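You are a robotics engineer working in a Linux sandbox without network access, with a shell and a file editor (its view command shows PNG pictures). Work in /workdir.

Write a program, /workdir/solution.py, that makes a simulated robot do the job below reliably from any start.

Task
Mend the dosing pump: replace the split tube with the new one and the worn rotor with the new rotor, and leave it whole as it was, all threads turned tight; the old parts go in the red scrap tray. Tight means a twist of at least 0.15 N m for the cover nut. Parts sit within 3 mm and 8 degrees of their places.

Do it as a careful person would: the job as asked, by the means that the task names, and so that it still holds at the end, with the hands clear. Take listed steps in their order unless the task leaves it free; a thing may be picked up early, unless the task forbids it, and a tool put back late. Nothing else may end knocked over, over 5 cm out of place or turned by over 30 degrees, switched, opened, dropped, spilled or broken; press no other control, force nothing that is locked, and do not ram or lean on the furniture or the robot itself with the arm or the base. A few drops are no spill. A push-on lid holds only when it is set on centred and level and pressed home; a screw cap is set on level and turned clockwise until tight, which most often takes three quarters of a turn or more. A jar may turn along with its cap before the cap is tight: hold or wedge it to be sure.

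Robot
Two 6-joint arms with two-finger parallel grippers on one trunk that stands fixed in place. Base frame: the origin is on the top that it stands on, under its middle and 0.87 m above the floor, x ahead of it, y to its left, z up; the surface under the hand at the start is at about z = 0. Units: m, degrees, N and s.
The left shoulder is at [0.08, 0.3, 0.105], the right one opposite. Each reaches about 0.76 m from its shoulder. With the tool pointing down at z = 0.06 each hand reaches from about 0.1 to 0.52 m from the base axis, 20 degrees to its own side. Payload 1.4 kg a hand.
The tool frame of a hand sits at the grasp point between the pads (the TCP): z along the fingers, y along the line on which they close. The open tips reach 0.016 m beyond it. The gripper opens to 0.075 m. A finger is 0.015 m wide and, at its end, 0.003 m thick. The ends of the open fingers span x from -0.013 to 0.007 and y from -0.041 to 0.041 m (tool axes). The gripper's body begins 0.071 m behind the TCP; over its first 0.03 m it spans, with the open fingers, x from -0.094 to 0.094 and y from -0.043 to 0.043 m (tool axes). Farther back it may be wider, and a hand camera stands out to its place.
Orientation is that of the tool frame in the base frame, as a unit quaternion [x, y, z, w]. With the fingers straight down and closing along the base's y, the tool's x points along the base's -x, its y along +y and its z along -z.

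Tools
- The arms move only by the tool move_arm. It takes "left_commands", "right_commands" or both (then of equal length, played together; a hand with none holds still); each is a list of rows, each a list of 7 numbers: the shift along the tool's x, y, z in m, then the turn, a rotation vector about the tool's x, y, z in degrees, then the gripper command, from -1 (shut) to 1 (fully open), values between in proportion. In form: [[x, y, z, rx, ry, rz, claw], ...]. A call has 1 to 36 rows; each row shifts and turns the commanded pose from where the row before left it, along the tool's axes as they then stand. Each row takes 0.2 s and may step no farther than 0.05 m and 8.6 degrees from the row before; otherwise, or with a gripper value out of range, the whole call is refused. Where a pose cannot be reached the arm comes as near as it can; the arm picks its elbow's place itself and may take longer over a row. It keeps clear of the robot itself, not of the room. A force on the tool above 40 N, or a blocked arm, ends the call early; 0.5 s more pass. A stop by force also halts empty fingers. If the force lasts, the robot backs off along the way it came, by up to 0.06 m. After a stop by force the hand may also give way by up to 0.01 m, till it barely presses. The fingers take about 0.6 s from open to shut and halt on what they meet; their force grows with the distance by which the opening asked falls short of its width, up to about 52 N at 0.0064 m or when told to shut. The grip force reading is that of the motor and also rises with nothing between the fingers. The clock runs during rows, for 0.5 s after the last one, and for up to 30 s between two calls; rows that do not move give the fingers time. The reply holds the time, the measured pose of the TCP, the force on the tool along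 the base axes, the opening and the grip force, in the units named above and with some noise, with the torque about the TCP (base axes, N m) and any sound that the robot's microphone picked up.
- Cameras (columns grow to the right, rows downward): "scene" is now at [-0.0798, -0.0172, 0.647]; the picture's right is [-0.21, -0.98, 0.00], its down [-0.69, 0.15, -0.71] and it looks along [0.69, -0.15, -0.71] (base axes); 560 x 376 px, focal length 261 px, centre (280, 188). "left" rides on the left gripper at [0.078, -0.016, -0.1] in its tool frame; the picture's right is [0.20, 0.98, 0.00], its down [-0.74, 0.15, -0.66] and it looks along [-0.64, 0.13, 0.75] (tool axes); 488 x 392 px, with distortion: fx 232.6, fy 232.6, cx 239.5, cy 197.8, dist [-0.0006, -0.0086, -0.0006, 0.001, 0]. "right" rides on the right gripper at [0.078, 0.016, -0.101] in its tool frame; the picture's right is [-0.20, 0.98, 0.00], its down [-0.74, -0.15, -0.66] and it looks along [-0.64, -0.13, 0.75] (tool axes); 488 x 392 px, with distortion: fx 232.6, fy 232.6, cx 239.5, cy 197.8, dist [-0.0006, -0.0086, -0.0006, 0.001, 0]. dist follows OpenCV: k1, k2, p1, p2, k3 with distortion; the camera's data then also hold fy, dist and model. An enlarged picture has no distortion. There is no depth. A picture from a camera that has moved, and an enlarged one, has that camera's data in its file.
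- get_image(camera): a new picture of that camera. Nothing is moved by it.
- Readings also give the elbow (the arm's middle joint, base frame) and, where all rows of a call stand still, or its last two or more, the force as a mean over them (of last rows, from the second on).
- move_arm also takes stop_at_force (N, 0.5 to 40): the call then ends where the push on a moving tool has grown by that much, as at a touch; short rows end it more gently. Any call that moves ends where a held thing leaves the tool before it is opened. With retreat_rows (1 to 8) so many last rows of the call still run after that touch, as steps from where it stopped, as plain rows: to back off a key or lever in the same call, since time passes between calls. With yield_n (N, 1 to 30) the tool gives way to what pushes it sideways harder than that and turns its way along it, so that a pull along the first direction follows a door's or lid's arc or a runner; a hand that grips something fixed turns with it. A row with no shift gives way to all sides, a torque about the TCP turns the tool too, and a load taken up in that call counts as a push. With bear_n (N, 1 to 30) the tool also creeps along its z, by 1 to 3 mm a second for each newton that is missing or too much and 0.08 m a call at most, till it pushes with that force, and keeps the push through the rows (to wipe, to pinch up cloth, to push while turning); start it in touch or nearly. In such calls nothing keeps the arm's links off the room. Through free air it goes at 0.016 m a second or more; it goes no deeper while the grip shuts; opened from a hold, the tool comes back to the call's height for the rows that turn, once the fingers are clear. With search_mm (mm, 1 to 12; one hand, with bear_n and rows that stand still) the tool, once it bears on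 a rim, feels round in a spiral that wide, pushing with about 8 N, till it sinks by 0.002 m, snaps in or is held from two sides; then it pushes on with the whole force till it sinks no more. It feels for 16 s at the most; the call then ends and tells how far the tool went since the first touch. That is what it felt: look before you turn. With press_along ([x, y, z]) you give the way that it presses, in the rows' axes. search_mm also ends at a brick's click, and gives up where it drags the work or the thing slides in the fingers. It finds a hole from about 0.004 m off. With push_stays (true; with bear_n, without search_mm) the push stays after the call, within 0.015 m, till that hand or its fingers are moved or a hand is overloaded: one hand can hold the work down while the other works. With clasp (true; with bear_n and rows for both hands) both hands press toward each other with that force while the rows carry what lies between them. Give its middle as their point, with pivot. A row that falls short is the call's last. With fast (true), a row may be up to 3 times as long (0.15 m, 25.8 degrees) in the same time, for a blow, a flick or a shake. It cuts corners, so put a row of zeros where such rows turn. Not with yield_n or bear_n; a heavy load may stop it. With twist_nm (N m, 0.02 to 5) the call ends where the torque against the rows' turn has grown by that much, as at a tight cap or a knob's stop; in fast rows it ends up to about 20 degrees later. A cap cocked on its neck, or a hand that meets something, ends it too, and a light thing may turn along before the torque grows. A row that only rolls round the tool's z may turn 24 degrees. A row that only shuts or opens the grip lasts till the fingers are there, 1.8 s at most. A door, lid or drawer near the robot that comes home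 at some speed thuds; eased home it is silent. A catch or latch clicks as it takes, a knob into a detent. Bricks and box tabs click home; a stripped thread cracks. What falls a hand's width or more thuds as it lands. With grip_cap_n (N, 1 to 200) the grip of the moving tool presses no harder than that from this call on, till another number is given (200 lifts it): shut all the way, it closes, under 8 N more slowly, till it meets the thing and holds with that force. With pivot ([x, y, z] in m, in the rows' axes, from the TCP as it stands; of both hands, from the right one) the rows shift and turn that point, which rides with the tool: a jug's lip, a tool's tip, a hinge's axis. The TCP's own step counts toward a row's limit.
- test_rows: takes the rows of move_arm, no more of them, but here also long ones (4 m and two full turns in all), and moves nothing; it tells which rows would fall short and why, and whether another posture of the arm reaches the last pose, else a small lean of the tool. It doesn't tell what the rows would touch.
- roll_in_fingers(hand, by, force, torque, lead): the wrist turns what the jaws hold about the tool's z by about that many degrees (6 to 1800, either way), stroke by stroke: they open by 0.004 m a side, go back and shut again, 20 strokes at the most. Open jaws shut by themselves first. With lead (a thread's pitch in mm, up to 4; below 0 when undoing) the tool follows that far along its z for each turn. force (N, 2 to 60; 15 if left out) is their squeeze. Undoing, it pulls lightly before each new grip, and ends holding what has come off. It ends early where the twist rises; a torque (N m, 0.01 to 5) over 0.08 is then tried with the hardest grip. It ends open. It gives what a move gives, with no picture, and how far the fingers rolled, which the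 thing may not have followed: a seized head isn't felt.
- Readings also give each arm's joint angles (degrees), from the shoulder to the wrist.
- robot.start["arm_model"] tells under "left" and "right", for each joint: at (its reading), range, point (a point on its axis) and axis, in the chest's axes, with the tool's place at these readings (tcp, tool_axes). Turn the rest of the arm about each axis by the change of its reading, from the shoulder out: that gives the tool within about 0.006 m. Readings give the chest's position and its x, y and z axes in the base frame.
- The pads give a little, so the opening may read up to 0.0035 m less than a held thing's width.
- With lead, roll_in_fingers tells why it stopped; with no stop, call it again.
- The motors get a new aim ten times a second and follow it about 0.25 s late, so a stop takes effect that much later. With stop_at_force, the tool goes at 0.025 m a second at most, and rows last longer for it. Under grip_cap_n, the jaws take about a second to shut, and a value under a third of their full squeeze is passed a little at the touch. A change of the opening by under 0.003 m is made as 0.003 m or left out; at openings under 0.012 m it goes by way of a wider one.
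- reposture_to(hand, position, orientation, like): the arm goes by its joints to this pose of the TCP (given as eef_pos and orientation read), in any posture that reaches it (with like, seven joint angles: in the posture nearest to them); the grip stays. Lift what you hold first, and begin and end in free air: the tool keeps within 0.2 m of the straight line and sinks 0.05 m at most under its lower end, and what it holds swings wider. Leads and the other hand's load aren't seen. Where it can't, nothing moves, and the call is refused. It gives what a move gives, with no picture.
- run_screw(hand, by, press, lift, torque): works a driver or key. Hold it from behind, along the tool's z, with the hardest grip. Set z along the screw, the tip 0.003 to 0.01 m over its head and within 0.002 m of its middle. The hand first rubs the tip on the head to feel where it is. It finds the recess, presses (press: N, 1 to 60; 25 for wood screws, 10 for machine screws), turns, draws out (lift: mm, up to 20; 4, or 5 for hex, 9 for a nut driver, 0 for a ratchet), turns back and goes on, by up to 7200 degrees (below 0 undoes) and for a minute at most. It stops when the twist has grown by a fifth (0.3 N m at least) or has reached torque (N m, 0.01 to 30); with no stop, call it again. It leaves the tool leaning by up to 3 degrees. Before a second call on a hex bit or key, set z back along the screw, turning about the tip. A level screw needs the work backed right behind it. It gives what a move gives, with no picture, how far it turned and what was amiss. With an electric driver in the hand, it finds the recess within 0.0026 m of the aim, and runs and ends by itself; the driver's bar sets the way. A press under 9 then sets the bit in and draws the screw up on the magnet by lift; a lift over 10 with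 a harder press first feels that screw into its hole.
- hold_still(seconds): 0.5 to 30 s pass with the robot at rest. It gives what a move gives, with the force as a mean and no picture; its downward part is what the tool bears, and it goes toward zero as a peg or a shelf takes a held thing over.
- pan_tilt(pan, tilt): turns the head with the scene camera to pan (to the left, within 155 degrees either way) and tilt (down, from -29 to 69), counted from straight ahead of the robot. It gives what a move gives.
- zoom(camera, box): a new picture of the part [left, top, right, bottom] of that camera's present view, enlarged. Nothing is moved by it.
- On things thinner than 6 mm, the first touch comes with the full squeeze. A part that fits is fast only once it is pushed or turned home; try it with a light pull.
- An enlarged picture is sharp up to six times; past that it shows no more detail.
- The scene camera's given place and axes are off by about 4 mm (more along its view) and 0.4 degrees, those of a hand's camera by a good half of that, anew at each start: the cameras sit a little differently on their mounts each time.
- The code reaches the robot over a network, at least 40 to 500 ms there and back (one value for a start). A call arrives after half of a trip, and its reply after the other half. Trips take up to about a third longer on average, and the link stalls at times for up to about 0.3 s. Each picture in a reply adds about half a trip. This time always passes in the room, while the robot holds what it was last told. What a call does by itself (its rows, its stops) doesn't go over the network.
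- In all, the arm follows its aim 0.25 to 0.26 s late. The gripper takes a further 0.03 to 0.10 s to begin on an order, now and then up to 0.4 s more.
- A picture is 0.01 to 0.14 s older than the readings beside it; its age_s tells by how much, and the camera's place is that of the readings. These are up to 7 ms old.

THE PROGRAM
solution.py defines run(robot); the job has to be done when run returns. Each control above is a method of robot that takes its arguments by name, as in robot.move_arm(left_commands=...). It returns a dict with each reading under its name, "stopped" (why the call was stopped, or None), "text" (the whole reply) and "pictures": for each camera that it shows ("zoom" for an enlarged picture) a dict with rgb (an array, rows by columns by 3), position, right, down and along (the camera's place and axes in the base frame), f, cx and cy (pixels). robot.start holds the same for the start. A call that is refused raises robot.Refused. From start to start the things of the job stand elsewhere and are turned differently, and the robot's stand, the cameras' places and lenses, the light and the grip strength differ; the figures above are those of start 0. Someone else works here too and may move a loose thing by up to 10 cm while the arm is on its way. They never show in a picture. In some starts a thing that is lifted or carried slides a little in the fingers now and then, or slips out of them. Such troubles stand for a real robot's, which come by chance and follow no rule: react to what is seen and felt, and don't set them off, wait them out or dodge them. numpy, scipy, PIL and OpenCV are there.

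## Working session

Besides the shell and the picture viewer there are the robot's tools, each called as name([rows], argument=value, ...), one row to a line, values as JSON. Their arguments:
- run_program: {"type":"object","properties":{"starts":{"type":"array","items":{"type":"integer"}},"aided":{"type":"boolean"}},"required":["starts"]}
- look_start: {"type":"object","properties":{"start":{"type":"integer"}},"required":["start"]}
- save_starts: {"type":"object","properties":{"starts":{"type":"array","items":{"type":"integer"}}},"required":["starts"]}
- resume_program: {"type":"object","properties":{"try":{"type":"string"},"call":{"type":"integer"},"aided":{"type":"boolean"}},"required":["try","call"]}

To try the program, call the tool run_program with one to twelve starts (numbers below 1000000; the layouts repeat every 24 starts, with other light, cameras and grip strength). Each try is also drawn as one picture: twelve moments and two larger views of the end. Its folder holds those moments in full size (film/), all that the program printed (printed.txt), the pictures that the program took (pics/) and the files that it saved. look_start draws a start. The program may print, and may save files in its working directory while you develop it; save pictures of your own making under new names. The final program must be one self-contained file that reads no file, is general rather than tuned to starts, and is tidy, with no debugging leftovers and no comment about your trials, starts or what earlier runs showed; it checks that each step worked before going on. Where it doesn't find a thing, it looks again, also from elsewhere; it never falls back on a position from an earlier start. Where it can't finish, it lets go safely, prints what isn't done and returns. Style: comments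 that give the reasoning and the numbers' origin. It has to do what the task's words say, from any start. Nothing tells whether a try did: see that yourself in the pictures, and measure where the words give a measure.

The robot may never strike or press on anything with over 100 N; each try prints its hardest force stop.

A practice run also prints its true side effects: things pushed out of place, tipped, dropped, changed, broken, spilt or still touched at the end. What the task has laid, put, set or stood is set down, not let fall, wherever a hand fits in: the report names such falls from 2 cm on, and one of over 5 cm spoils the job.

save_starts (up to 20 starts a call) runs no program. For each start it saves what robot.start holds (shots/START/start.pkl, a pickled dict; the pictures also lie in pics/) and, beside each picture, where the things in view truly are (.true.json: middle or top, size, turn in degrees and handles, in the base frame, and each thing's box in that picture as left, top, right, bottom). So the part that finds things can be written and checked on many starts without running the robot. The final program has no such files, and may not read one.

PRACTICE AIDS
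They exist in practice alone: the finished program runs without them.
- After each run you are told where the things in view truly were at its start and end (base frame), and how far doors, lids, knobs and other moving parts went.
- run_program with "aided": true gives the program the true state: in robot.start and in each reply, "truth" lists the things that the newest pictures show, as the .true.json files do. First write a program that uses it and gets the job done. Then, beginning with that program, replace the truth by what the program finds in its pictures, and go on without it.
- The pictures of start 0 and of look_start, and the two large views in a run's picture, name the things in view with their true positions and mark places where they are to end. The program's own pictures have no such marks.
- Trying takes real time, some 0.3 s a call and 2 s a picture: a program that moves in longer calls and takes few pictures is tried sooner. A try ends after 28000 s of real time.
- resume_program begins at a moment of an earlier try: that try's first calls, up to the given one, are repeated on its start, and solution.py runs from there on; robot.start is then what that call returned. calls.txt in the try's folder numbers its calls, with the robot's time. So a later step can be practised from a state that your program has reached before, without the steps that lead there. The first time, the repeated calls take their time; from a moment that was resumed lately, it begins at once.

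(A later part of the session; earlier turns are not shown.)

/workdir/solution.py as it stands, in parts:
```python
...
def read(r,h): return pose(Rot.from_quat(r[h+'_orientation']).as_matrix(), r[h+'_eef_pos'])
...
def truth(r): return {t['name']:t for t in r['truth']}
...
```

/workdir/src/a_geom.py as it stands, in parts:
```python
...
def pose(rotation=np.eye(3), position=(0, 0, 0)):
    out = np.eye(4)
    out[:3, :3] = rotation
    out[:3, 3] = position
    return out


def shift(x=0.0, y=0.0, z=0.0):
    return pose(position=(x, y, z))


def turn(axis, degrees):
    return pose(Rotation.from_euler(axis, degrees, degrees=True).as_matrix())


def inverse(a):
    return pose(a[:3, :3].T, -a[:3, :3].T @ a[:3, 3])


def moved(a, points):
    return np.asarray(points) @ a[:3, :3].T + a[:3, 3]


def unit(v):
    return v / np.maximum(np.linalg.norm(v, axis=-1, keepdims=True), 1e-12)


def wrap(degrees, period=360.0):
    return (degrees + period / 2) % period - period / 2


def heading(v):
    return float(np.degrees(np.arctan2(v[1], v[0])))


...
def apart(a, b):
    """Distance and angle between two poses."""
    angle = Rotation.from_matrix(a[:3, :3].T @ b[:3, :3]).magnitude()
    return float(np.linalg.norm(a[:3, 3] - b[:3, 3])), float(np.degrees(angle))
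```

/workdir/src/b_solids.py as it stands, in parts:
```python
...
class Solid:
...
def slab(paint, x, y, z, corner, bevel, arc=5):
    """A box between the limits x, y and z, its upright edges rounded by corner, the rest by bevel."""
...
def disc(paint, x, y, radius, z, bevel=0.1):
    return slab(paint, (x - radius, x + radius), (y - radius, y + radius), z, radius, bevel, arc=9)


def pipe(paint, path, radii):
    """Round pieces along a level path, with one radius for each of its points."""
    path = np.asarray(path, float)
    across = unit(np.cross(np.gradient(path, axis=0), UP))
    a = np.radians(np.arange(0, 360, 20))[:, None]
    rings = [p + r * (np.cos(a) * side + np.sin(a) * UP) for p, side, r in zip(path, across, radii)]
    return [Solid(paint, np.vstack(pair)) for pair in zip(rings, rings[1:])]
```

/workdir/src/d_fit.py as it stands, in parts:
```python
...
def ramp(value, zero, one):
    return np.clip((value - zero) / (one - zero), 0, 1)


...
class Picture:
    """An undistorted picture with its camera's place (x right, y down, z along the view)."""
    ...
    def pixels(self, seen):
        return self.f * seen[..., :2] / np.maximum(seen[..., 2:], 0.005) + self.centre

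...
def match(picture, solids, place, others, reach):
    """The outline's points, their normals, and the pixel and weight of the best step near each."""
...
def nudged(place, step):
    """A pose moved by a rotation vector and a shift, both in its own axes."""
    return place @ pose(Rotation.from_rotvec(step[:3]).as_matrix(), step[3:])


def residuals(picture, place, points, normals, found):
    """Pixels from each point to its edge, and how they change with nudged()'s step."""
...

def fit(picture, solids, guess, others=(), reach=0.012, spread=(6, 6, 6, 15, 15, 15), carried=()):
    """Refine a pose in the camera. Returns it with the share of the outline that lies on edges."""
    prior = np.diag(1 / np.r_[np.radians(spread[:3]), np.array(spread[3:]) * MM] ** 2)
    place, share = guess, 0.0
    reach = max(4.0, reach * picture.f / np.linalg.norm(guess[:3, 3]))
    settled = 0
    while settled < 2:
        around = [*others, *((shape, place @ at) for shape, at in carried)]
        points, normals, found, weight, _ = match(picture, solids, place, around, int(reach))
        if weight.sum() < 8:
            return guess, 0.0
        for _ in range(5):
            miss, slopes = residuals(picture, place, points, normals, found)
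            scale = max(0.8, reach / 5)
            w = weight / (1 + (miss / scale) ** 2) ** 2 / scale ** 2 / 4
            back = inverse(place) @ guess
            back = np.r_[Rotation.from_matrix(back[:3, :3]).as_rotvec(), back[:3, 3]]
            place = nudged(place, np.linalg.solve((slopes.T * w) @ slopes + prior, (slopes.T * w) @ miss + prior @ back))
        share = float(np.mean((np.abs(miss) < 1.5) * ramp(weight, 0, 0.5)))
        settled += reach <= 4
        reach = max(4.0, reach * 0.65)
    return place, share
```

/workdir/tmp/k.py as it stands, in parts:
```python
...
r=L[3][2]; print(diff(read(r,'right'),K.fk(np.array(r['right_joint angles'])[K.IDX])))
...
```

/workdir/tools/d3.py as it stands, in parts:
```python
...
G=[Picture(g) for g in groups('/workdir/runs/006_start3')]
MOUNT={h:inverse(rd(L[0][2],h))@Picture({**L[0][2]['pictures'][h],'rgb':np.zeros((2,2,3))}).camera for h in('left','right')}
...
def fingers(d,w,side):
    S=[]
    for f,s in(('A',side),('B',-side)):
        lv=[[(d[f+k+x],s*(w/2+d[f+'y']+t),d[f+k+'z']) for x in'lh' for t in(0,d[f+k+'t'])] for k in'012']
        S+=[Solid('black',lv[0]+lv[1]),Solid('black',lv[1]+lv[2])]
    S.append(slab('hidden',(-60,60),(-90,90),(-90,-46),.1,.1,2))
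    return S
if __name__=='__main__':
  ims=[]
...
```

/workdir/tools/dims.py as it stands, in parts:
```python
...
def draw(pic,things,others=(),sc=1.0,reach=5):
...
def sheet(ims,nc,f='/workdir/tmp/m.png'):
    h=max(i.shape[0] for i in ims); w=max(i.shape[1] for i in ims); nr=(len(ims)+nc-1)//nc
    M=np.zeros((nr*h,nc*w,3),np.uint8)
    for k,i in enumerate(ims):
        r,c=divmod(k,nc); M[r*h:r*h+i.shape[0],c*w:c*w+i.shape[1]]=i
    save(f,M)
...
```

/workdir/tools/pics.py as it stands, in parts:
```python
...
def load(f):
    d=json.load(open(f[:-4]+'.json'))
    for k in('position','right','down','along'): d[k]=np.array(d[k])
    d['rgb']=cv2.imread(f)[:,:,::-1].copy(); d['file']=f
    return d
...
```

View /workdir/tmp/m.png

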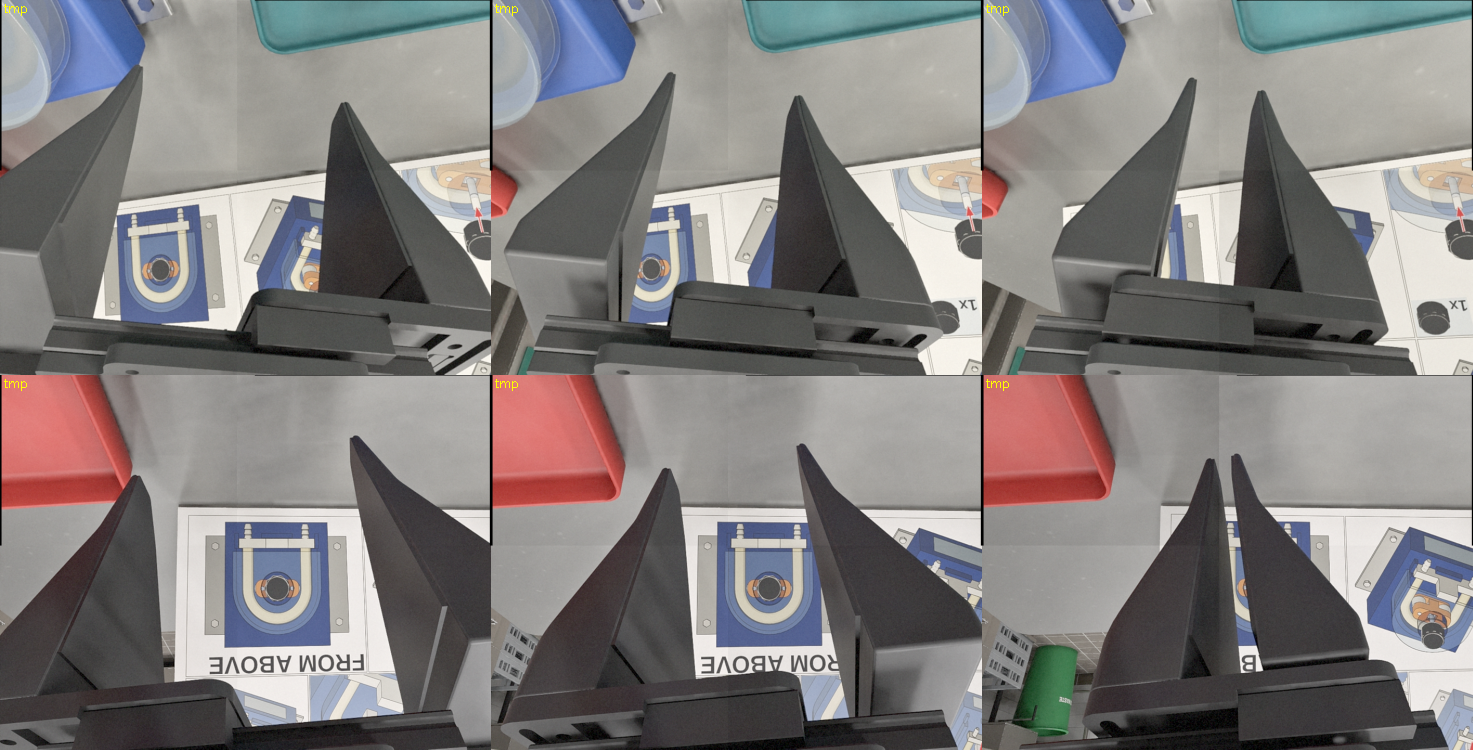

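```bash
cd /workdir/tools; sed -i "s/slab('hidden',(-60,60),(-90,90),(-90,-46)/slab('hidden',(-30,33),(-90,90),(-80,-52)/" d3.py; rm ../tmp/m.png; python3 d3.py
```

```text
[[-0.202 -0.74  -0.642  0.078]
 [ 0.979 -0.152 -0.133  0.017]
 [ 0.001 -0.655  0.755 -0.1  ]
 [ 0.     0.     0.     1.   ]]
[0.73 0.76 0.65 0.69] A0l=-2.1 A0h=9.7 A0t=2.8 A1l=-22.2 A1h=9.4 A1t=7.8 A1z=-12.8 A2l=-25.0 A2h=23.1 A2t=32.1 A0z=13.5 Ay=0.8 B0l=-1.0 B0h=9.8 B0t=3.0 B1l=-24.9 B1h=10.0 B1t=7.3 B1z=-13.4 B2l=-25.0 B2h=11.0 B2t=20.1 B0z=13.0 By=-0.8
[[ 0.204 -0.739 -0.642  0.077]
 [ 0.979  0.154  0.134 -0.018]
 [-0.    -0.656  0.755 -0.1  ]
 [ 0.     0.     0.     1.   ]]
[0.7  0.64 0.54 0.55] A0l=-9.1 A0h=3.3 A0t=2.9 A1l=-27.9 A1h=2.9 A1t=7.7 A1z=-6.8 A2l=-25.0 A2h=5.4 A2t=23.0 A0z=20.0 Ay=2.0 B0l=-7.8 B0h=3.3 B0t=2.8 B1l=-27.4 B1h=3.2 B1t=6.6 B1z=-1.8 B2l=-25.0 B2h=28.8 B2t=29.5 B0z=19.9 By=-2.0
```

View /workdir/tmp/m.png

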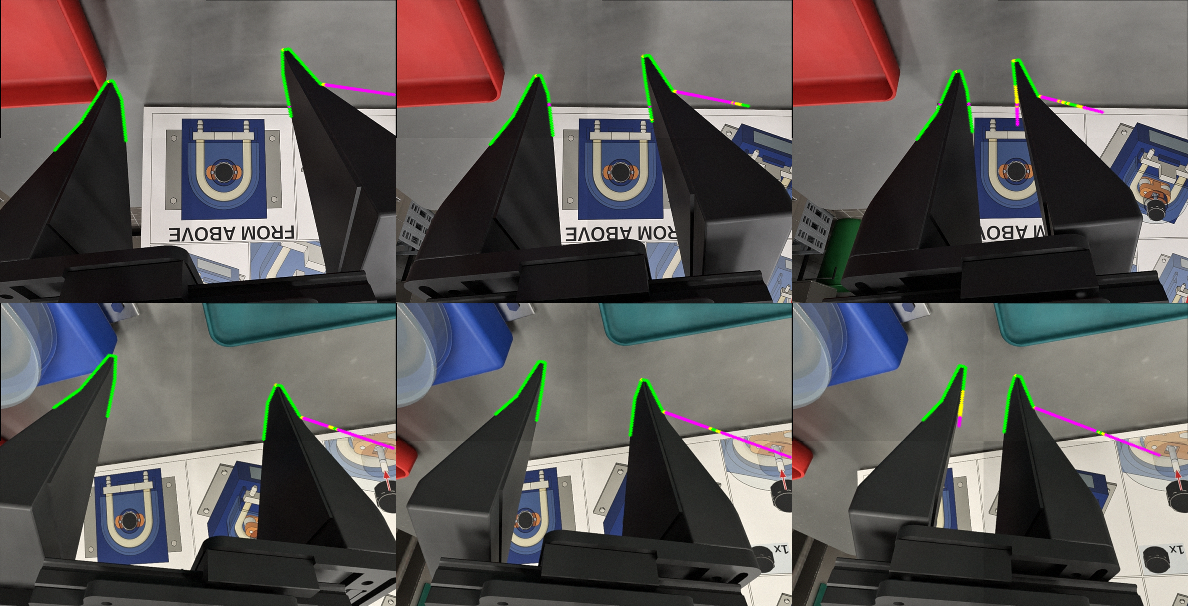

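```bash
cd /workdir/tools; cat > d3b.py <<'EOF'
from d3 import *
import d3
FD={'0l':-5.5,'0h':6.5,'0t':3,'1l':-24,'1h':6.5,'1t':7.3,'1z':-9,'A2l':-45,'A2h':8,'A2t':28,'B2l':-45,'B2h':8,'B2t':28,'rx':3.3,'ry':.8,'rz':-3.3,'lx':-3.3,'ly':-2,'lz':3.3}
def fingers(d,w,h):
    S=[]; side=1 if h=='right' else -1; o=np.array([d[h[0]+k] for k in'xyz'])
    for f,s in(('A',side),('B',-side)):
        lv=[np.array([(d[k+x],s*(w/2+t),z) for x in'lh' for t in(0,d[k+'t'])])+o for k,z in(('0',16.5),('1',d['1z']),(f+'2',-52))]
        S+=[Solid('black',np.vstack(lv[:2])),Solid('black',np.vstack(lv[1:]))]
    S.append(slab('hidden',(-30,6),(-90,90),(-80,-45),.1,.1,2))
    return S
D=dict(FD); free=[k for k in D if k not in('rx','rz')]
V=[('right',p,w) for p,w in zip(G[4:],W)]+[('left',p,w) for p,w in zip(G[:4],W)]
for reach in (40,30,20,14,10,7,5,4):
    H=np.eye(len(free))/5**2; g=-np.array([D[k]-FD[k] for k in free])/5**2; st=[]
    for h,pic,w in V:
        pl=inverse(MOUNT[h])
        S=fingers(D,w,h); P,N,F,Wt,src=match(pic,S,pl,(),reach)
        ev=lambda S:np.array([S[int(a)].points[int(b)]*(1-t)+S[int(a)].points[int(c)]*t for a,b,c,t in src])
        dP=np.stack([(ev(fingers({**D,k:D[k]+.05},w,h))-P)/.05 for k in free],-1)
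        miss,sl=residuals(pic,pl,P,N,F); J=np.einsum('pi,pik->pk',sl[:,3:],dP); sc=max(1,reach/3); ww=Wt/(1+(miss/sc)**2)**2/sc**2
        H+=(J.T*ww)@J; g+=(J.T*ww)@miss; st.append(np.mean(abs(miss)<1.5))
    for k,x in zip(free,np.linalg.solve(H,g)): D[k]+=x
print(np.round(st,2),' '.join(f'{k}={D[k]:.1f}' for k in D))
sheet([draw(p,[(fingers(D,w,h),inverse(MOUNT[h]))],sc=0.42) for h,p,w in V[:3]+V[4:7]],3)
EOF
rm ../tmp/m.png; python3 d3b.py
```

```text
[0.94 0.91 0.76 0.81 0.92 0.9  0.76 0.79] 0l=-5.1 0h=6.7 0t=2.9 1l=-26.2 1h=6.5 1t=7.7 1z=-10.4 A2l=-34.3 A2h=6.7 A2t=25.0 B2l=-48.9 B2h=7.0 B2t=24.2 rx=3.3 ry=0.9 rz=-3.3 lx=-3.4 ly=-2.0 lz=3.2
```

View /workdir/tmp/m.png

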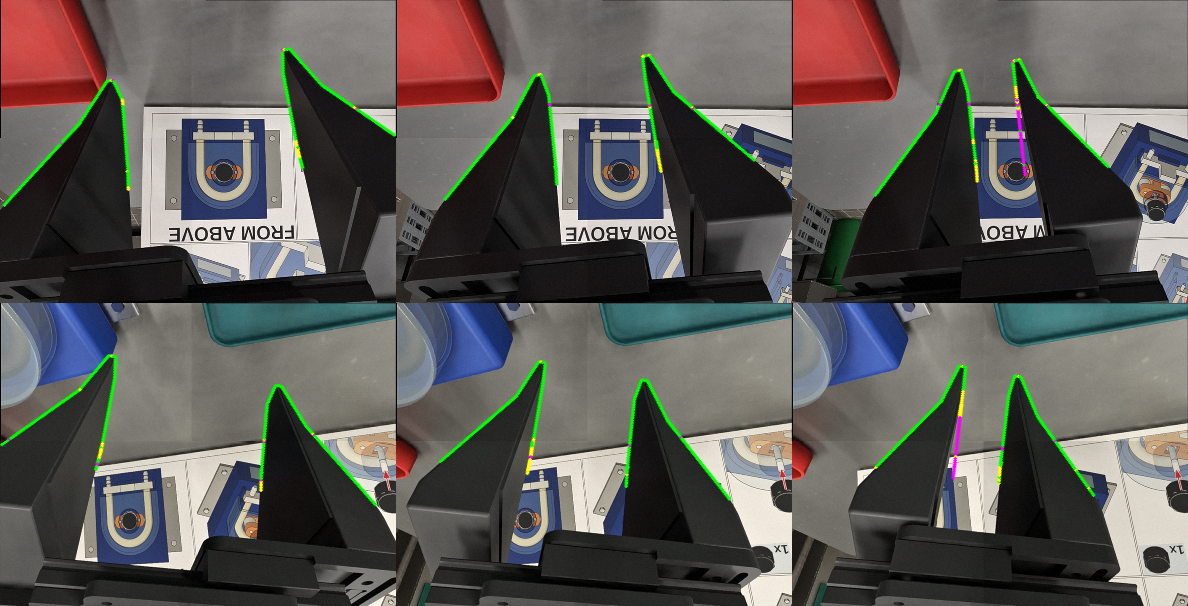

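```bash
cd /workdir/tools; cat > d3c.py <<'EOF'
from dims import *
def rd(r,h): return pose(Rotation.from_quat(r[h+'_orientation']).as_matrix(), r[h+'_eef_pos'])
def fingers(w):
    S=[]
    for s in(1,-1):
        lv=[[(x,s*(w/2+t),z) for x in xs for t in(0,th)] for xs,th,z in(((-5.1,6.7),2.9,16.5),((-26.2,6.5),7.7,-10.4),((-42,6.8),24.6,-52))]
        S+=[Solid('black',lv[0]+lv[1]),Solid('black',lv[1]+lv[2])]
    S.append(slab('hidden',(-30,6),(-90,90),(-80,-35),.1,.1,2))
    return S
O={'left':[],'right':[]};M={'left':[],'right':[]}
for i in range(12):
    s=pickle.load(open(f'/workdir/shots/{i}/start.pkl','rb'))
    for h in O:
        d=dict(s['pictures'][h]); m=inverse(rd(s,h))@Picture(d).camera; M[h].append(np.r_[m[:3,3]*1000,np.degrees(Rotation.from_matrix(m[:3,:3]).as_rotvec())])
        d['rgb']=cv2.resize(d['rgb'],None,fx=2,fy=2,interpolation=cv2.INTER_CUBIC); d['f']*=2; d['cx']=d['cx']*2; d['cy']=d['cy']*2
        p=Picture(d)
        q,sh=fit(p,fingers(s[h+'_width']*1000),inverse(m),reach=0.006,spread=(.01,.01,.01,5,5,5))
        O[h].append(np.r_[(m@q)[:3,3]*1000,sh])
for h in O:
    o=np.array(O[h]); print(h,o.T.round(1),np.median(o,0),o.std(0)); print(np.mean(M[h],0),np.std(M[h],0))
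EOF
python3 d3c.py
```

```text
left [[-1.9  2.  -2.1 -3.4 -1.2  2.4 -1.  -2.6  1.4  0.5  2.4 -0.2]
 [ 0.6 -1.1  1.3 -2.  -0.7  0.9 -1.5 -1.4 -1.5  0.   0.9 -1. ]
 [-0.7 -0.3  1.3  3.2 -1.9 -1.9 -2.8 -1.9 -1.6 -1.3 -3.3 -2.9]
 [ 0.6  0.9  0.8  0.9  0.9  0.9  1.   0.8  0.9  0.9  0.9  0.7]] [-0.625 -0.861 -1.741  0.853] [1.956 1.075 1.786 0.085]
[ 77.739 -17.034 -99.845 -34.333 -27.943  74.706] [0.932 0.923 0.217 0.058 0.063 0.042]
right [[ 0.8  2.7  0.9  3.4  1.4  2.9 -1.2  2.8  0.  -5.1  0.2  0.8]
 [-3.1 -0.2 -0.6  1.1  2.6  0.7  1.2  4.9  0.3 -1.8 -2.   1.6]
 [-2.5 -0.8 -2.6 -3.7 -2.7 -1.  -0.4 -5.6 -1.2 -0.3 -3.2 -1.6]
 [ 0.5  0.7  0.6  0.6  0.6  0.6  0.5  0.7  0.6  0.8  0.8  0.9]] [ 0.885  0.512 -2.038  0.632] [2.217 2.086 1.493 0.127]
[  78.179   16.408 -100.338  -29.471  -36.286   96.823] [0.236 0.208 0.258 0.077 0.064 0.051]
```

```bash
cd /workdir; cat > src/c_models.py <<'EOF'


def cassette(hose):
    """The tube on its bar. Origin: under the middle of the bend; y runs from the bar to the bend."""
    bend = [(33.5 * np.cos(a), 33.5 * np.sin(a), 6) for a in np.radians(np.arange(0, 181, 15))]
    path = [(33.5, -48, 6), (33.5, -6, 6), *bend, (-33.5, -6, 6), (-33.5, -48, 6)]
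    solids = [slab('pale', (-44, 44), (-57, -46), (0, 14), 1.5, 1.5),
              slab('pale', (-13, 13), (-57, -46), (10, 36), 2, 2), *pipe(hose, path, [6] * len(path))]
    for x in (-33.5, 33.5):
        for ys, radii in (((-74, -68), (3, 4.6)), ((-68, -62), (3.4, 4.6)), ((-62, -54), (3.4, 3.4))):
            solids += pipe('pale', [(x, y, 7) for y in ys], radii)
    return solids


def rotor(paint):
    """Origin: under the square hole; x runs through the two rollers."""
    solids = [slab(paint, (-25, 25), (-10, 10), (14, 24), 8, 0.9), slab(paint, (-25, 25), (-10, 10), (0, 3), 8, 0.9),
              slab(paint, (-7.6, 7.6), (-10, 10), (1, 20), 0.1, 0.1, arc=2),
              slab('hole', (-6, 6), (-6, 6), (23.9, 24.05), 0.02, 0.02, arc=2)]
    for x in (-17, 17):
        solids += [disc('pin', x, 0, 2.5, (23.7, 24.1)), disc('pale', x, 0, 9, (3, 14))]
    return solids


def lid(paint, z):
    rim = [(51 * np.cos(a), 51 * np.sin(a)) for a in np.radians(np.arange(0, 181, 6))] + [(-51, -42), (51, -42)]
    return Solid(paint, [(x, y, level) for x, y in rim for level in z])


def fingers(width, paint):
    """Both fingers in the tool frame, as two wedges each, and the gripper's body behind them."""
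    solids = [slab('hidden', (-30, 6), (-90, 90), (-80, -37), 0.1, 0.1, arc=2)]
    for side in (1, -1):
        cuts = [[(x, side * (width / MM / 2 + y), z) for x in xs for y in (0, thick)]
                for xs, thick, z in (((-5.1, 6.7), 2.9, 14.8), ((-26.2, 6.5), 7.7, -12.1), ((-42, 6.8), 24.6, -53.7))]
        solids += [Solid(paint, cuts[0] + cuts[1]), Solid(paint, cuts[1] + cuts[2])]
    return solids


PUMP = [slab('blue', (-60, 60), (-76, 64), (4, 46), 6, 6), slab('plate', (-82, 82), (-58, 49.5), (0, 4), 0.1, 0.1, arc=2),
        slab('hidden', (-41, 41), (-76.3, -75), (10, 36), 0.1, 0.1, arc=2)]
NEW_TUBE, OLD_TUBE = cassette('pale'), cassette('hidden')
NEW_ROTOR, OLD_ROTOR = rotor('orange'), rotor('worn')
COVER = [lid('glass', (28, 31)), disc('blue', 0, 0, 18, (31, 45), 1)]
NUT = [disc('black', 0, 0, 14.6, (0, 18), 2.5)]
DECK = shift(z=0.046)
NUT_SEAT = shift(z=0.091)


def placed(solids, at):
    return [Solid(s.paint, moved(at, s.points) / MM) for s in solids]
EOF
python3 - <<'EOF'
s=open('src/d_fit.py').read()
i=s.index('def fit(')
s=s[:i]+'''def fit(pictures, solids, guess, others=(), reach=0.012, spread=(6, 6, 6, 15, 15, 15)):
    """Refine a pose in the camera that took these pictures, looking for edges within reach.

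    spread tells how far the guess may be off (degrees about, and mm along, the thing's axes).
    Returns the pose and the share of its outline that lies on edges.
    """
    prior = np.diag(1 / np.r_[np.radians(spread[:3]), np.array(spread[3:]) * MM] ** 2)
    place, share, settled = guess, 0.0, 0
    per_metre = [p.f / np.linalg.norm(guess[:3, 3]) for p in pictures]
    while settled < 2:
        spans = [max(4.0, reach * k) for k in per_metre]
        matches = [match(p, solids, place, others, int(span)) for p, span in zip(pictures, spans)]
        if sum(m[3].sum() for m in matches) < 8:
            return guess, 0.0
        for _ in range(5):
            back = inverse(place) @ guess
            firm = prior.copy()
            pull = prior @ np.r_[Rotation.from_matrix(back[:3, :3]).as_rotvec(), back[:3, 3]]
            hits = []
            for picture, span, (points, normals, found, weight, _) in zip(pictures, spans, matches):
                miss, slopes = residuals(picture, place, points, normals, found)
                scale = span / 5
                w = weight / (1 + (miss / scale) ** 2) ** 2 / (2 * scale) ** 2
                firm += (slopes.T * w) @ slopes
                pull += (slopes.T * w) @ miss
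                hits.append((np.abs(miss) < 1.5) * ramp(weight, 0, 0.5))
            place = nudged(place, np.linalg.solve(firm, pull))
        share = float(np.mean(np.concatenate(hits)))
        settled += max(spans) <= 4
        reach *= 0.6
    return place, share
'''
open('src/d_fit.py','w').write(s)
EOF
cat > src/e_arm.py <<'EOF'


# ----------------------------------------------------------------------------------------------
# One arm with its hand and camera.
# ----------------------------------------------------------------------------------------------

class Trouble(Exception):
    """A step that did not work and can't be put right."""


JOINTS = [0, 1, 3, 4, 5, 6]  # the readings list seven joints, of which the third is not there
DOWN = pose(np.diag([-1.0, 1.0, -1.0]))
OPEN = 0.075


def hand_at(position, facing, lean=0.0):
    """Fingers down, the camera looking toward a heading, the tips leaning that way by lean."""
    return shift(*position) @ turn('z', facing) @ turn('y', -lean) @ DOWN


class Arm:
    def __init__(self, robot, side):
        self.robot, self.side = robot, side
        start = robot.start
        model = start['arm_model'][side]
        self.rest = np.array(model['at'])[JOINTS]
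        self.limits = np.array(model['range'])[JOINTS]
        self.pivots, self.axes = np.array(model['point'])[JOINTS], unit(np.array(model['axis'])[JOINTS])
        self.chest = pose(np.array(start['chest axes']).T, start['chest position'])
        self.tool = pose(Rotation.from_matrix(np.array(model['tool_axes']).T).as_matrix(), model['tcp'])
        self.foot = moved(self.chest, self.pivots[0])
        self.note(start)
        wide = Picture(start['pictures'][side])
        self.wide = wide
        self.mount = inverse(self.reading) @ wide.camera
        self.offset, self.skew = np.zeros(3), np.eye(3)
        self.jaw = OPEN

    def note(self, reply):
        side = self.side
        self.reply = reply
        self.reading = pose(Rotation.from_quat(reply[side + '_orientation']).as_matrix(), reply[side + '_eef_pos'])
        self.angles = np.array(reply[side + '_joint angles'])[JOINTS]
        self.width = reply[side + '_width']
        self.force = np.array(reply[side + '_ft_force'])
        return reply

    # The motors' reading and the hand's true pose differ by an offset and a skew that change slowly
    # with the posture. Each look at something whose place is known renews them.
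    @property
    def hand(self):
        return pose(self.skew @ self.reading[:3, :3], self.reading[:3, 3] + self.offset)

    def as_read(self, hand):
        return pose(self.skew.T @ hand[:3, :3], hand[:3, 3] - self.offset)

    def is_at(self, hand):
        self.offset = hand[:3, 3] - self.reading[:3, 3]
        self.skew = hand[:3, :3] @ self.reading[:3, :3].T

    def bearing(self, position):
        return heading(np.asarray(position)[:2] - self.foot[:2])

    def forward(self, angles):
        """The tool's pose at these joint angles, and its rate of change per radian of each."""
        frame, axes, pivots = self.chest, [], []
        turns = Rotation.from_rotvec(self.axes * np.radians(angles - self.rest)[:, None]).as_matrix()
        for axis, pivot, rotation in zip(self.axes, self.pivots, turns):
            axes.append(frame[:3, :3] @ axis)
            pivots.append(moved(frame, pivot))
            frame = frame @ pose(rotation, pivot - rotation @ pivot)
        frame = frame @ self.tool
        return frame, np.vstack([np.cross(axes, frame[:3, 3] - np.array(pivots)).T, np.transpose(axes)])

    def solve(self, hand):
        """Joint angles for a true pose, and the degrees left to the nearest joint's end."""
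        goal = self.as_read(hand)
        angles = self.rest.copy()
        swing = self.bearing(goal[:3, 3])
        angles[0] += np.sign(self.axes[0, 2]) * (swing - self.bearing(moved(self.chest, self.tool[:3, 3])))
        angles[5] = np.sign(self.axes[5, 2]) * wrap(heading(goal[:3, 1]) - 90 - swing)
        for _ in range(25):
            frame, rates = self.forward(angles)
            miss = np.r_[goal[:3, 3] - frame[:3, 3], Rotation.from_matrix(goal[:3, :3] @ frame[:3, :3].T).as_rotvec()]
            if np.abs(miss).max() < 2e-5:
                angles[5] = wrap(angles[5])
                return angles, float(np.minimum(angles - self.limits[:, 0], self.limits[:, 1] - angles).min())
            step = np.degrees(np.linalg.solve(rates.T @ rates + 1e-6 * np.eye(6), rates.T @ miss))
            angles += step * min(1.0, 25 / np.abs(step).max())
        return angles, -90.0

    def play(self, poses, **options):
        """Send the tool through these poses (as read), one row each, from where it is read now."""
        rows, here = [], self.reading
        for there in poses:
            step = inverse(here) @ there
            spin = np.degrees(Rotation.from_matrix(step[:3, :3]).as_rotvec())
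            rows.append([float(v) for v in (*step[:3, 3], *spin, 2 * self.jaw / OPEN - 1)])
            here = there
        for first in range(0, len(rows), 36):
            reply = self.note(self.robot.move_arm(**{self.side + '_commands': rows[first:first + 36]}, **options))
            if reply['stopped']:
                break
        return reply

    def line(self, hand, step=0.015, **options):
        """Go straight to a true pose."""
        here, goal = self.reading, self.as_read(hand)
        distance, angle = apart(here, goal)
        count = int(max(distance / step, angle / 6)) + 1
        spin = Rotation.from_matrix(goal[:3, :3] @ here[:3, :3].T).as_rotvec()
        return self.play([pose(Rotation.from_rotvec(spin * k).as_matrix() @ here[:3, :3],
                               here[:3, 3] + (goal[:3, 3] - here[:3, 3]) * k)
                          for k in np.arange(1, count + 1) / count], **options)

    def settle(self, hand, within=0.7 * MM):
        """Friction leaves the tool a little off its aim, so repeat what is missing."""
        for _ in range(4):
            distance, angle = apart(self.hand, hand)
            if distance < within and angle < 0.5:
                break
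            self.line(hand)

    def swing(self, hand):
        """Go to a true pose by the joints, which keeps each of them within its range."""
        angles, spare = self.solve(hand)
        if spare < 0:
            raise Trouble('a place is out of the %s arm\'s reach' % self.side)
        path = [self.forward(self.angles + (angles - self.angles) * k)[0] for k in np.linspace(0, 1, 121)]
        effort = np.cumsum([0] + [max(d / 0.03, a / 7) for d, a in map(apart, path, path[1:])])
        marks = np.linspace(0, effort[-1], int(effort[-1]) + 2)[1:]
        self.play([path[min(120, i)] for i in np.searchsorted(effort, marks)])
        self.settle(hand, 0.002)

    def grip(self, width, **options):
        self.jaw = width
        self.play([self.reading] * 2, **options)
        return self.width

    def photo(self, points, margin=0.012):
        """An enlarged picture of these points (camera frame), with a margin round them."""
        flat = self.wide.pixels(points)
        pad = self.wide.f * margin / np.median(np.linalg.norm(points, axis=1))
        low = np.clip(flat.min(0) - pad, 0, self.wide.size - 60)
        high = np.clip(flat.max(0) + pad, low + 60, self.wide.size)
        reply = self.robot.zoom(camera=self.side, box=[int(v) for v in (*low, *high)])
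        return Picture(reply['pictures']['zoom'])

    def own_fingers(self):
        return fingers(self.width, 'hidden'), inverse(self.mount)

    def calibrate(self):
        """The camera sits a few millimetres off its given place; the fingertips show by how much."""
        tips, guess = fingers(self.width, 'black'), inverse(self.mount)
        picture = self.photo(moved(guess, np.vstack([s.points for s in tips[1::2]])), 0.01)
        place, share = fit([picture], tips, guess, reach=0.007, spread=(0.01, 0.01, 0.01, 4, 4, 4))
        trace('calibrate', [picture], [(tips, place)], [], share, ((self.mount @ place)[:3, 3] / MM).round(1))
        if share > 0.5:
            self.mount = inverse(place)
        return share > 0.5
EOF
cat > exp/dev.py <<'EOF'

import pickle as _pk, time as _tm
np.set_printoptions(precision=2, suppress=True, linewidth=200)
_OUT=open('out.txt','w'); _TR=[]; _ROBOT=[None]
def say(*a): print('[%4.0f]'%_ROBOT[0].last.get('time',0),*a,file=_OUT,flush=True)
def six(T): return np.r_[T[:3,3]*1000,np.degrees(Rotation.from_matrix(T[:3,:3]).as_rotvec())].round(1)
def trace(name,pictures,things,others,*info):
    n=len(_TR); say('#%d'%n,name,*[round(i,2) if isinstance(i,float) else i for i in info])
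    pack=lambda L:[([(s.paint,s.points.astype(np.float32)) for s in S],T) for S,T in L]
    _TR.append(dict(name=name,pics=[dict(rgb=p.rgb.astype(np.uint8),f=p.f,cx=p.centre[0],cy=p.centre[1],position=p.camera[:3,3],right=p.camera[:3,0],down=p.camera[:3,1],along=p.camera[:3,2]) for p in pictures],things=pack(things),others=pack(others)))
class Log:
    def __init__(s,robot):
        s.robot=robot; s.start=robot.start; s.Refused=robot.Refused; s.items=[('start',{},s.strip(robot.start))]; s.last=robot.start; s.truth={}; s.see(robot.start)
    def see(s,r):
        for t in r.get('truth',[]): s.truth[t['name']]=t
    def strip(s,r):
        r=dict(r)
        if 'pictures' in r: r['pictures']={k:{a:b for a,b in v.items() if a!='rgb'} for k,v in r['pictures'].items()}
        return r
    def __getattr__(s,n):
        f=getattr(s.robot,n)
        def g(**kw):
            r=f(**kw); s.items.append((n,kw,s.strip(r))); s.see(r)
            if 'left_eef_pos' in r: s.last=r
            extra=[l for l in r['text'].split('\n') if not l.startswith(('time:','left_','right_','chest ','head pan','taken')) and 'joints allow a turn' not in l and 'of its own' not in l]
            if extra or r['stopped']: say('   call',len(s.items)-1,n,'stopped=%s'%r['stopped'] if r['stopped'] else '',' | '.join(extra))
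            return r
        return g
def run(robot):
    R=Log(robot); _ROBOT[0]=R; t0=_tm.time()
    try: main(R)
    except Exception:
        import traceback; say(traceback.format_exc()); raise
    finally:
        say('real',round(_tm.time()-t0),'cpu',round(_tm.process_time())); _pk.dump(R.items,open('log.pkl','wb')); _pk.dump(_TR,open('trace.pkl','wb'))
EOF
cat > tools/tr.py <<'EOF'
#!/usr/bin/env python3
"""tr.py run scale ncols ids... : draw traced fits (id or id:picture; suffix r = raw)"""
import sys,glob; sys.path.insert(0,'/workdir/tools')
from dims import *
def rundir(r): return sorted(glob.glob(f'/workdir/runs/{int(r.split("_")[0]):03d}_start{r.split("_")[1] if "_" in r else "*"}'))[0]
def unpack(L): return [([Solid(p,x/MM) for p,x in S],T) for S,T in L]
if __name__=='__main__':
    TR=pickle.load(open(rundir(sys.argv[1])+'/trace.pkl','rb')); sc=float(sys.argv[2]); ims=[]
    for a in sys.argv[4:]:
        raw=a.endswith('r'); a=a.rstrip('r'); t=TR[int(a.split(':')[0])]
        for k,p in enumerate(t['pics']):
            if ':' in a and k!=int(a.split(':')[1]): continue
            im=draw(Picture(p),[] if raw else unpack(t['things']),unpack(t['others']),sc)
            cv2.putText(im,a+' '+t['name'],(3,12),0,0.45,(255,255,0),1); ims.append(im)
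    sheet(ims,int(sys.argv[3]))
EOF
chmod +x tools/tr.py
cat > exp/e5.py <<'EOF'
def look(arm,solids,world,reach=0.012,name='look'):
    guess=inverse(arm.hand@arm.mount)@world
    pic=arm.photo(moved(guess,np.vstack([s.points for s in solids])),reach)
    place,share=fit([pic],solids,guess,[arm.own_fingers()],reach)
    before=arm.hand
    if share>0.3: arm.is_at(world@inverse(place)@inverse(arm.mount))
    trace(name,[pic],[(solids,place)],[arm.own_fingers()],share,'off',(arm.offset*1000).round(1),six(pose(arm.skew))[3:],'at',six(inverse(world)@arm.hand@inverse(DOWN)))
def main(R):
    T=R.truth
    pump=shift(*T['worn rotor']['centre'][:2],0)@turn('z',T['dosing pump']['yaw'])
    a=Arm(R,'right'); a.calibrate()
    whole=PUMP+placed(OLD_TUBE,DECK)+placed(COVER,DECK)+placed(NUT,NUT_SEAT)
    c=pump[:3,3]; b=a.bearing(c)
    a.line(hand_at((0.36,-0.25,0.16),10,15))
    a.swing(hand_at(c+(0,0,0.15),b,12)); look(a,whole,pump,0.02)
    a.settle(hand_at(c+(0,0,0.135),b,6)); look(a,whole,pump,0.006)
    a.grip(0.05)
    g=hand_at(c+(0,0,0.11),b,0); say(a.solve(g))
    a.settle(hand_at(c+(0,0,0.128),b,0)); look(a,whole,pump,0.006)
    a.settle(g); look(a,whole,pump,0.004)
    a.settle(g); look(a,whole,pump,0.004)
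    for k in range(4):
        r=a.note(R.roll_in_fingers(hand='right',by=-360,force=25,lead=-1.5)); say('width',a.width,a.force,a.angles)
        look(a,whole,pump,0.004); R.zoom(camera='scene',box=[235,200,295,250]); say(R.truth['cover nut'])
        if a.width<0.031: break
EOF
cat > tools/mk.sh <<'EOF'
#!/bin/sh
cd /workdir; cat src/[a-e]_*.py exp/dev.py "$@" > solution.py; python3 -c "import ast;ast.parse(open('solution.py').read())"
EOF
chmod +x tools/mk.sh; tools/mk.sh exp/e5.py
```

```text
(no output)
```

run_program(starts=[0], aided=true)

```text
start 0: the program ran to its end; ended at 240 s after 37 calls; force stops 0; side effects: none; picture: runs/007_start0/film.png
truly, at the start (base frame, m): dosing pump middle [0.334, -0.061, 0.051], turned -63.0 degrees; new tube middle [0.363, 0.189, 0.021], turned -17.0 degrees; new rotor middle [0.267, 0.274, 0.016], turned -123.0 degrees; pump cover middle [0.344, -0.056, 0.069], turned -63.0 degrees; cover nut middle [0.34, -0.058, 0.1], turned -63.0 degrees; split tube middle [0.325, -0.066, 0.063], turned -63.0 degrees; worn rotor middle [0.34, -0.058, 0.058], turned -63.0 degrees; red scrap tray top [0.435, -0.29, 0.004], turned -107.0 degrees; scrap tray middle [0.435, -0.29, 0.016], turned -107.0 degrees; spares tray middle [0.347, 0.194, 0.006], turned -91.0 degrees; pump leaflet middle [0.772, 0.038, 0.133], turned -103.0 degrees
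truly, at the end (base frame, m): dosing pump middle [0.332, -0.064, 0.051], turned -55.0 degrees; new tube middle [0.363, 0.189, 0.021], turned -17.0 degrees; new rotor middle [0.267, 0.274, 0.016], turned -123.0 degrees; pump cover middle [0.341, -0.059, 0.069], turned -56.0 degrees; cover nut middle [0.337, -0.061, 0.101], turned -40.0 degrees; split tube middle [0.323, -0.07, 0.063], turned -55.0 degrees; worn rotor middle [0.337, -0.061, 0.058], turned -55.0 degrees; red scrap tray top [0.435, -0.29, 0.004], turned -107.0 degrees; spares tray middle [0.347, 0.194, 0.006], turned -91.0 degrees; scrap tray middle [0.435, -0.29, 0.016], turned -107.0 degrees; pump leaflet middle [0.772, 0.038, 0.133], turned -103.0 degrees
```

```bash
cd /workdir; cat runs/007_start0/out.txt
```

```text
[   0] #0 calibrate 0.56 [ 1.6 -3.  -3. ]
[   5] #1 look 0.76 off [-2.8  3.7 -1.5] [ 0.7  0.  -3.7] at [ -5.1  -1.5 149.2  11.2  -8.8  99.6]
[   8] #2 look 0.76 off [-2.7  3.1 -2. ] [ 0.4 -0.4 -3.8] at [  0.8  -0.1 133.6   5.   -4.5 103.6]
[  10] (array([40.67, 33.41, 64.32, 82.78, 90.07, -3.91]), 5.215201906564829)
[  13] #3 look 0.73 off [-1.9  2.4 -2.6] [ 0.  -0.6 -3.9] at [  0.5   0.7 126.5  -0.6  -0.2 103.7]
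[  17] #4 look 0.74 off [-2.5  3.6 -1.5] [ 0.2 -0.9 -3.7] at [ -0.8  -1.2 110.7   0.5   0.1 104.3]
[  20] #5 look 0.73 off [-2.7  3.8 -2. ] [ 0.2 -0.9 -3.7] at [ -0.2  -0.1 109.5  -0.3   0.4 103.8]
[  82]    call 26 roll_in_fingers  fingers rolled: -271.0 | strokes: 4
[  82] width 0.0749 [-0.1  0.3  0.5] [ 46.8  23.6  79.1  78.2  89.1 -86.4]
[  82] #6 look 0.47 off [-3.3 -1.8 -0.6] [ 1.6  0.3 -4. ] at [   1.6    0.1  110.1   -3.3   -0.4 -167.7]
[  82] {'name': 'cover nut', 'centre': [0.34, -0.058, 0.101], 'size': [0.03, 0.029, 0.018], 'yaw': -158.0, 'tilt': 0, 'foot_top_z': [0.092, 0.11]}
[ 170]    call 29 roll_in_fingers stopped=it turns too hard, or the strokes slip, at about 1.05 N m fingers rolled: -105.0 | strokes: 4 | stopped: it turns too hard, or the strokes slip, at about 1.05 N m
[ 170] width 0.0749 [ 0.2  0.2 -0.2] [ 46.6  21.3  85.8  73.5  88.4 -99.1]
[ 170] #7 look 0.65 off [-2.1 -2.3 -1.9] [-0.4 -0.7 -5.3] at [   1.4    1.4   93.1   -1.2   -0.5 -156.8]
[ 170] {'name': 'cover nut', 'centre': [0.339, -0.059, 0.101], 'size': [0.03, 0.029, 0.018], 'yaw': -47.0, 'tilt': 0, 'foot_top_z': [0.092, 0.11]}
[ 225]    call 32 roll_in_fingers stopped=it turns too hard, or the strokes slip, at about 1.15 N m fingers rolled: -15.0 | strokes: 2 | stopped: it turns too hard, or the strokes slip, at about 1.15 N m
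[ 225] width 0.0749 [-0.5 -0.6 -0.1] [ 45.4  26.9  77.6  75.   88.7 -54.8]
[ 225] #8 look 0.59 off [-0.8  1.4 -3. ] [ -0.3  -0.8 -11.1] at [  0.5   0.4  93.1   1.2  -1.  152.2]
[ 225] {'name': 'cover nut', 'centre': [0.337, -0.061, 0.101], 'size': [0.03, 0.029, 0.018], 'yaw': -41.0, 'tilt': 0, 'foot_top_z': [0.092, 0.11]}
[ 240]    call 35 roll_in_fingers stopped=it turns too hard, or the strokes slip, at about 1.16 N m fingers rolled: -15.0 | strokes: 2 | stopped: it turns too hard, or the strokes slip, at about 1.16 N m
[ 240] width 0.0569 [-1.2 -1.  -0.3] [ 45.9  23.5  82.   72.9  86.9 -70.2]
[ 240] #9 look 0.55 off [-1.   1.7 -2.9] [ -0.9  -0.8 -12.1] at [ -2.5   0.4  94.2   3.3  -1.8 167.1]
[ 240] {'name': 'cover nut', 'centre': [0.337, -0.061, 0.101], 'size': [0.03, 0.029, 0.018], 'yaw': -40.0, 'tilt': 0, 'foot_top_z': [0.092, 0.11]}
[ 240] real 206 cpu 2
```

```bash
cd /workdir; cat > exp/lk.py <<'EOF'
DATA=[]
def look(arm,solids,world,reach=0.012,name='look',others=()):
    guess=inverse(arm.hand@arm.mount)@world
    pic=arm.photo(moved(guess,np.vstack([s.points for s in solids])),reach)
    oth=[arm.own_fingers(),*others]
    place,share=fit([pic],solids,guess,oth,reach)
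    if share>0.3: arm.is_at(world@inverse(place)@inverse(arm.mount))
    DATA.append((arm.side,arm.angles,arm.reading,arm.hand,share)); _pk.dump(DATA,open('data.pkl','wb'))
    rel=inverse(world)@arm.hand
    trace(name,[pic],[(solids,place)],oth,share,'off',(arm.offset*1000).round(1),six(pose(arm.skew))[3:],'at',(rel[:3,3]*1000).round(1),'z',(np.degrees(rel[:2,2])).round(1),'F',arm.force)
    return share
EOF
cat > exp/e6.py <<'EOF'
def main(R):
    T=R.truth
    pump=shift(*T['worn rotor']['centre'][:2],0)@turn('z',T['dosing pump']['yaw'])
    whole=PUMP+placed(OLD_TUBE,DECK)+placed(COVER,DECK)+placed(NUT,NUT_SEAT)
    c=pump[:3,3]; rng=np.random.default_rng(0)
    for side in('left','right'):
        a=Arm(R,side); home=a.hand
        a.line(hand_at((0.36,0.25 if side=='left' else -0.25,0.16),0,15)); b=a.bearing(c)
        a.swing(hand_at(c+(0,0,0.16),b,25)); a.calibrate(); look(a,whole,pump,0.02)
        n=0
        while n<16:
            p=c+(*rng.uniform(-0.03,0.03,2),rng.uniform(0.14,0.17))
            H=shift(*p)@turn('z',b)@turn('y',-rng.uniform(0,30))@turn('z',rng.uniform(-110,110))@DOWN
            if a.solve(H)[1]<3: continue
            n+=1; a.swing(H); look(a,whole,pump,0.012)
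        a.swing(hand_at((0.36,0.25 if side=='left' else -0.25,0.16),0,15))
EOF
tools/mk.sh exp/lk.py exp/e6.py
```

```text
(no output)
```

run_program(starts=[0,8,6], aided=true)

```text
start 0: the program ran to its end; ended at 132 s after 110 calls; force stops 0; side effects: none; picture: runs/008_start0/film.png
truly, at the start (base frame, m): dosing pump middle [0.334, -0.061, 0.051], turned -63.0 degrees; new tube middle [0.363, 0.189, 0.021], turned -17.0 degrees; new rotor middle [0.267, 0.274, 0.016], turned -123.0 degrees; pump cover middle [0.344, -0.056, 0.069], turned -63.0 degrees; cover nut middle [0.34, -0.058, 0.1], turned -63.0 degrees; split tube middle [0.325, -0.066, 0.063], turned -63.0 degrees; worn rotor middle [0.34, -0.058, 0.058], turned -63.0 degrees; red scrap tray top [0.435, -0.29, 0.004], turned -107.0 degrees; scrap tray middle [0.435, -0.29, 0.016], turned -107.0 degrees; spares tray middle [0.347, 0.194, 0.006], turned -91.0 degrees; pump leaflet middle [0.772, 0.038, 0.133], turned -103.0 degrees
truly, at the end (base frame, m): dosing pump middle [0.334, -0.061, 0.051], turned -63.0 degrees; new tube middle [0.363, 0.189, 0.021], turned -17.0 degrees; new rotor middle [0.267, 0.274, 0.016], turned -123.0 degrees; pump cover middle [0.344, -0.056, 0.069], turned -63.0 degrees; cover nut middle [0.34, -0.058, 0.1], turned -63.0 degrees; split tube middle [0.325, -0.066, 0.063], turned -63.0 degrees; worn rotor middle [0.34, -0.058, 0.058], turned -63.0 degrees; red scrap tray top [0.435, -0.29, 0.004], turned -107.0 degrees; spares tray middle [0.347, 0.194, 0.006], turned -91.0 degrees; scrap tray middle [0.435, -0.29, 0.016], turned -107.0 degrees

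start 8: the program ran to its end; ended at 127 s after 103 calls; force stops 0; side effects: none; picture: runs/008_start8/film.png
truly, at the start (base frame, m): dosing pump middle [0.279, -0.047, 0.051], turned -79.0 degrees; new tube middle [0.417, 0.203, 0.021], turned -135.0 degrees; new rotor middle [0.291, 0.249, 0.016], turned -109.0 degrees; pump cover middle [0.289, -0.045, 0.069], turned -79.0 degrees; cover nut middle [0.285, -0.046, 0.1], turned -79.0 degrees; split tube middle [0.269, -0.049, 0.063], turned -79.0 degrees; worn rotor middle [0.285, -0.046, 0.058], turned -79.0 degrees; red scrap tray top [0.432, -0.296, 0.004], turned -91.0 degrees; scrap tray middle [0.432, -0.296, 0.016], turned -91.0 degrees; spares tray middle [0.358, 0.22, 0.006], turned -91.0 degrees; pump leaflet middle [0.7, 0.027, 0.133], turned -96.0 degrees
truly, at the end (base frame, m): dosing pump middle [0.279, -0.047, 0.051], turned -79.0 degrees; new tube middle [0.417, 0.203, 0.021], turned -135.0 degrees; new rotor middle [0.291, 0.249, 0.016], turned -109.0 degrees; pump cover middle [0.289, -0.045, 0.069], turned -79.0 degrees; cover nut middle [0.285, -0.046, 0.1], turned -79.0 degrees; split tube middle [0.269, -0.049, 0.063], turned -79.0 degrees; worn rotor middle [0.285, -0.046, 0.058], turned -79.0 degrees; red scrap tray top [0.432, -0.296, 0.004], turned -91.0 degrees; spares tray middle [0.358, 0.22, 0.006], turned -91.0 degrees; scrap tray middle [0.432, -0.296, 0.016], turned -91.0 degrees; pump leaflet middle [0.7, 0.027, 0.133], turned -96.0 degrees

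start 6: the program ran to its end; ended at 132 s after 106 calls; force stops 0; side effects: none; picture: runs/008_start6/film.png
truly, at the start (base frame, m): dosing pump middle [0.311, -0.062, 0.051], turned -87.0 degrees; new tube middle [0.331, 0.256, 0.021], turned -89.0 degrees; new rotor middle [0.331, 0.173, 0.016], turned -143.0 degrees; pump cover middle [0.322, -0.061, 0.069], turned -87.0 degrees; cover nut middle [0.317, -0.061, 0.1], turned -87.0 degrees; split tube middle [0.301, -0.062, 0.063], turned -87.0 degrees; worn rotor middle [0.317, -0.061, 0.058], turned -87.0 degrees; red scrap tray top [0.455, -0.285, 0.004], turned -102.0 degrees; scrap tray middle [0.455, -0.285, 0.016], turned -102.0 degrees; spares tray middle [0.298, 0.193, 0.006], turned -89.0 degrees; pump leaflet middle [0.723, 0.034, 0.133], turned -89.0 degrees
truly, at the end (base frame, m): dosing pump middle [0.311, -0.062, 0.051], turned -87.0 degrees; new tube middle [0.331, 0.256, 0.021], turned -89.0 degrees; new rotor middle [0.331, 0.173, 0.016], turned -143.0 degrees; pump cover middle [0.322, -0.061, 0.069], turned -87.0 degrees; cover nut middle [0.317, -0.061, 0.1], turned -87.0 degrees; split tube middle [0.301, -0.062, 0.063], turned -87.0 degrees; worn rotor middle [0.317, -0.061, 0.058], turned -87.0 degrees; red scrap tray top [0.455, -0.285, 0.004], turned -102.0 degrees; spares tray middle [0.298, 0.193, 0.006], turned -89.0 degrees; scrap tray middle [0.455, -0.285, 0.016], turned -102.0 degrees; pump leaflet middle [0.723, 0.034, 0.133], turned -89.0 degrees
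```

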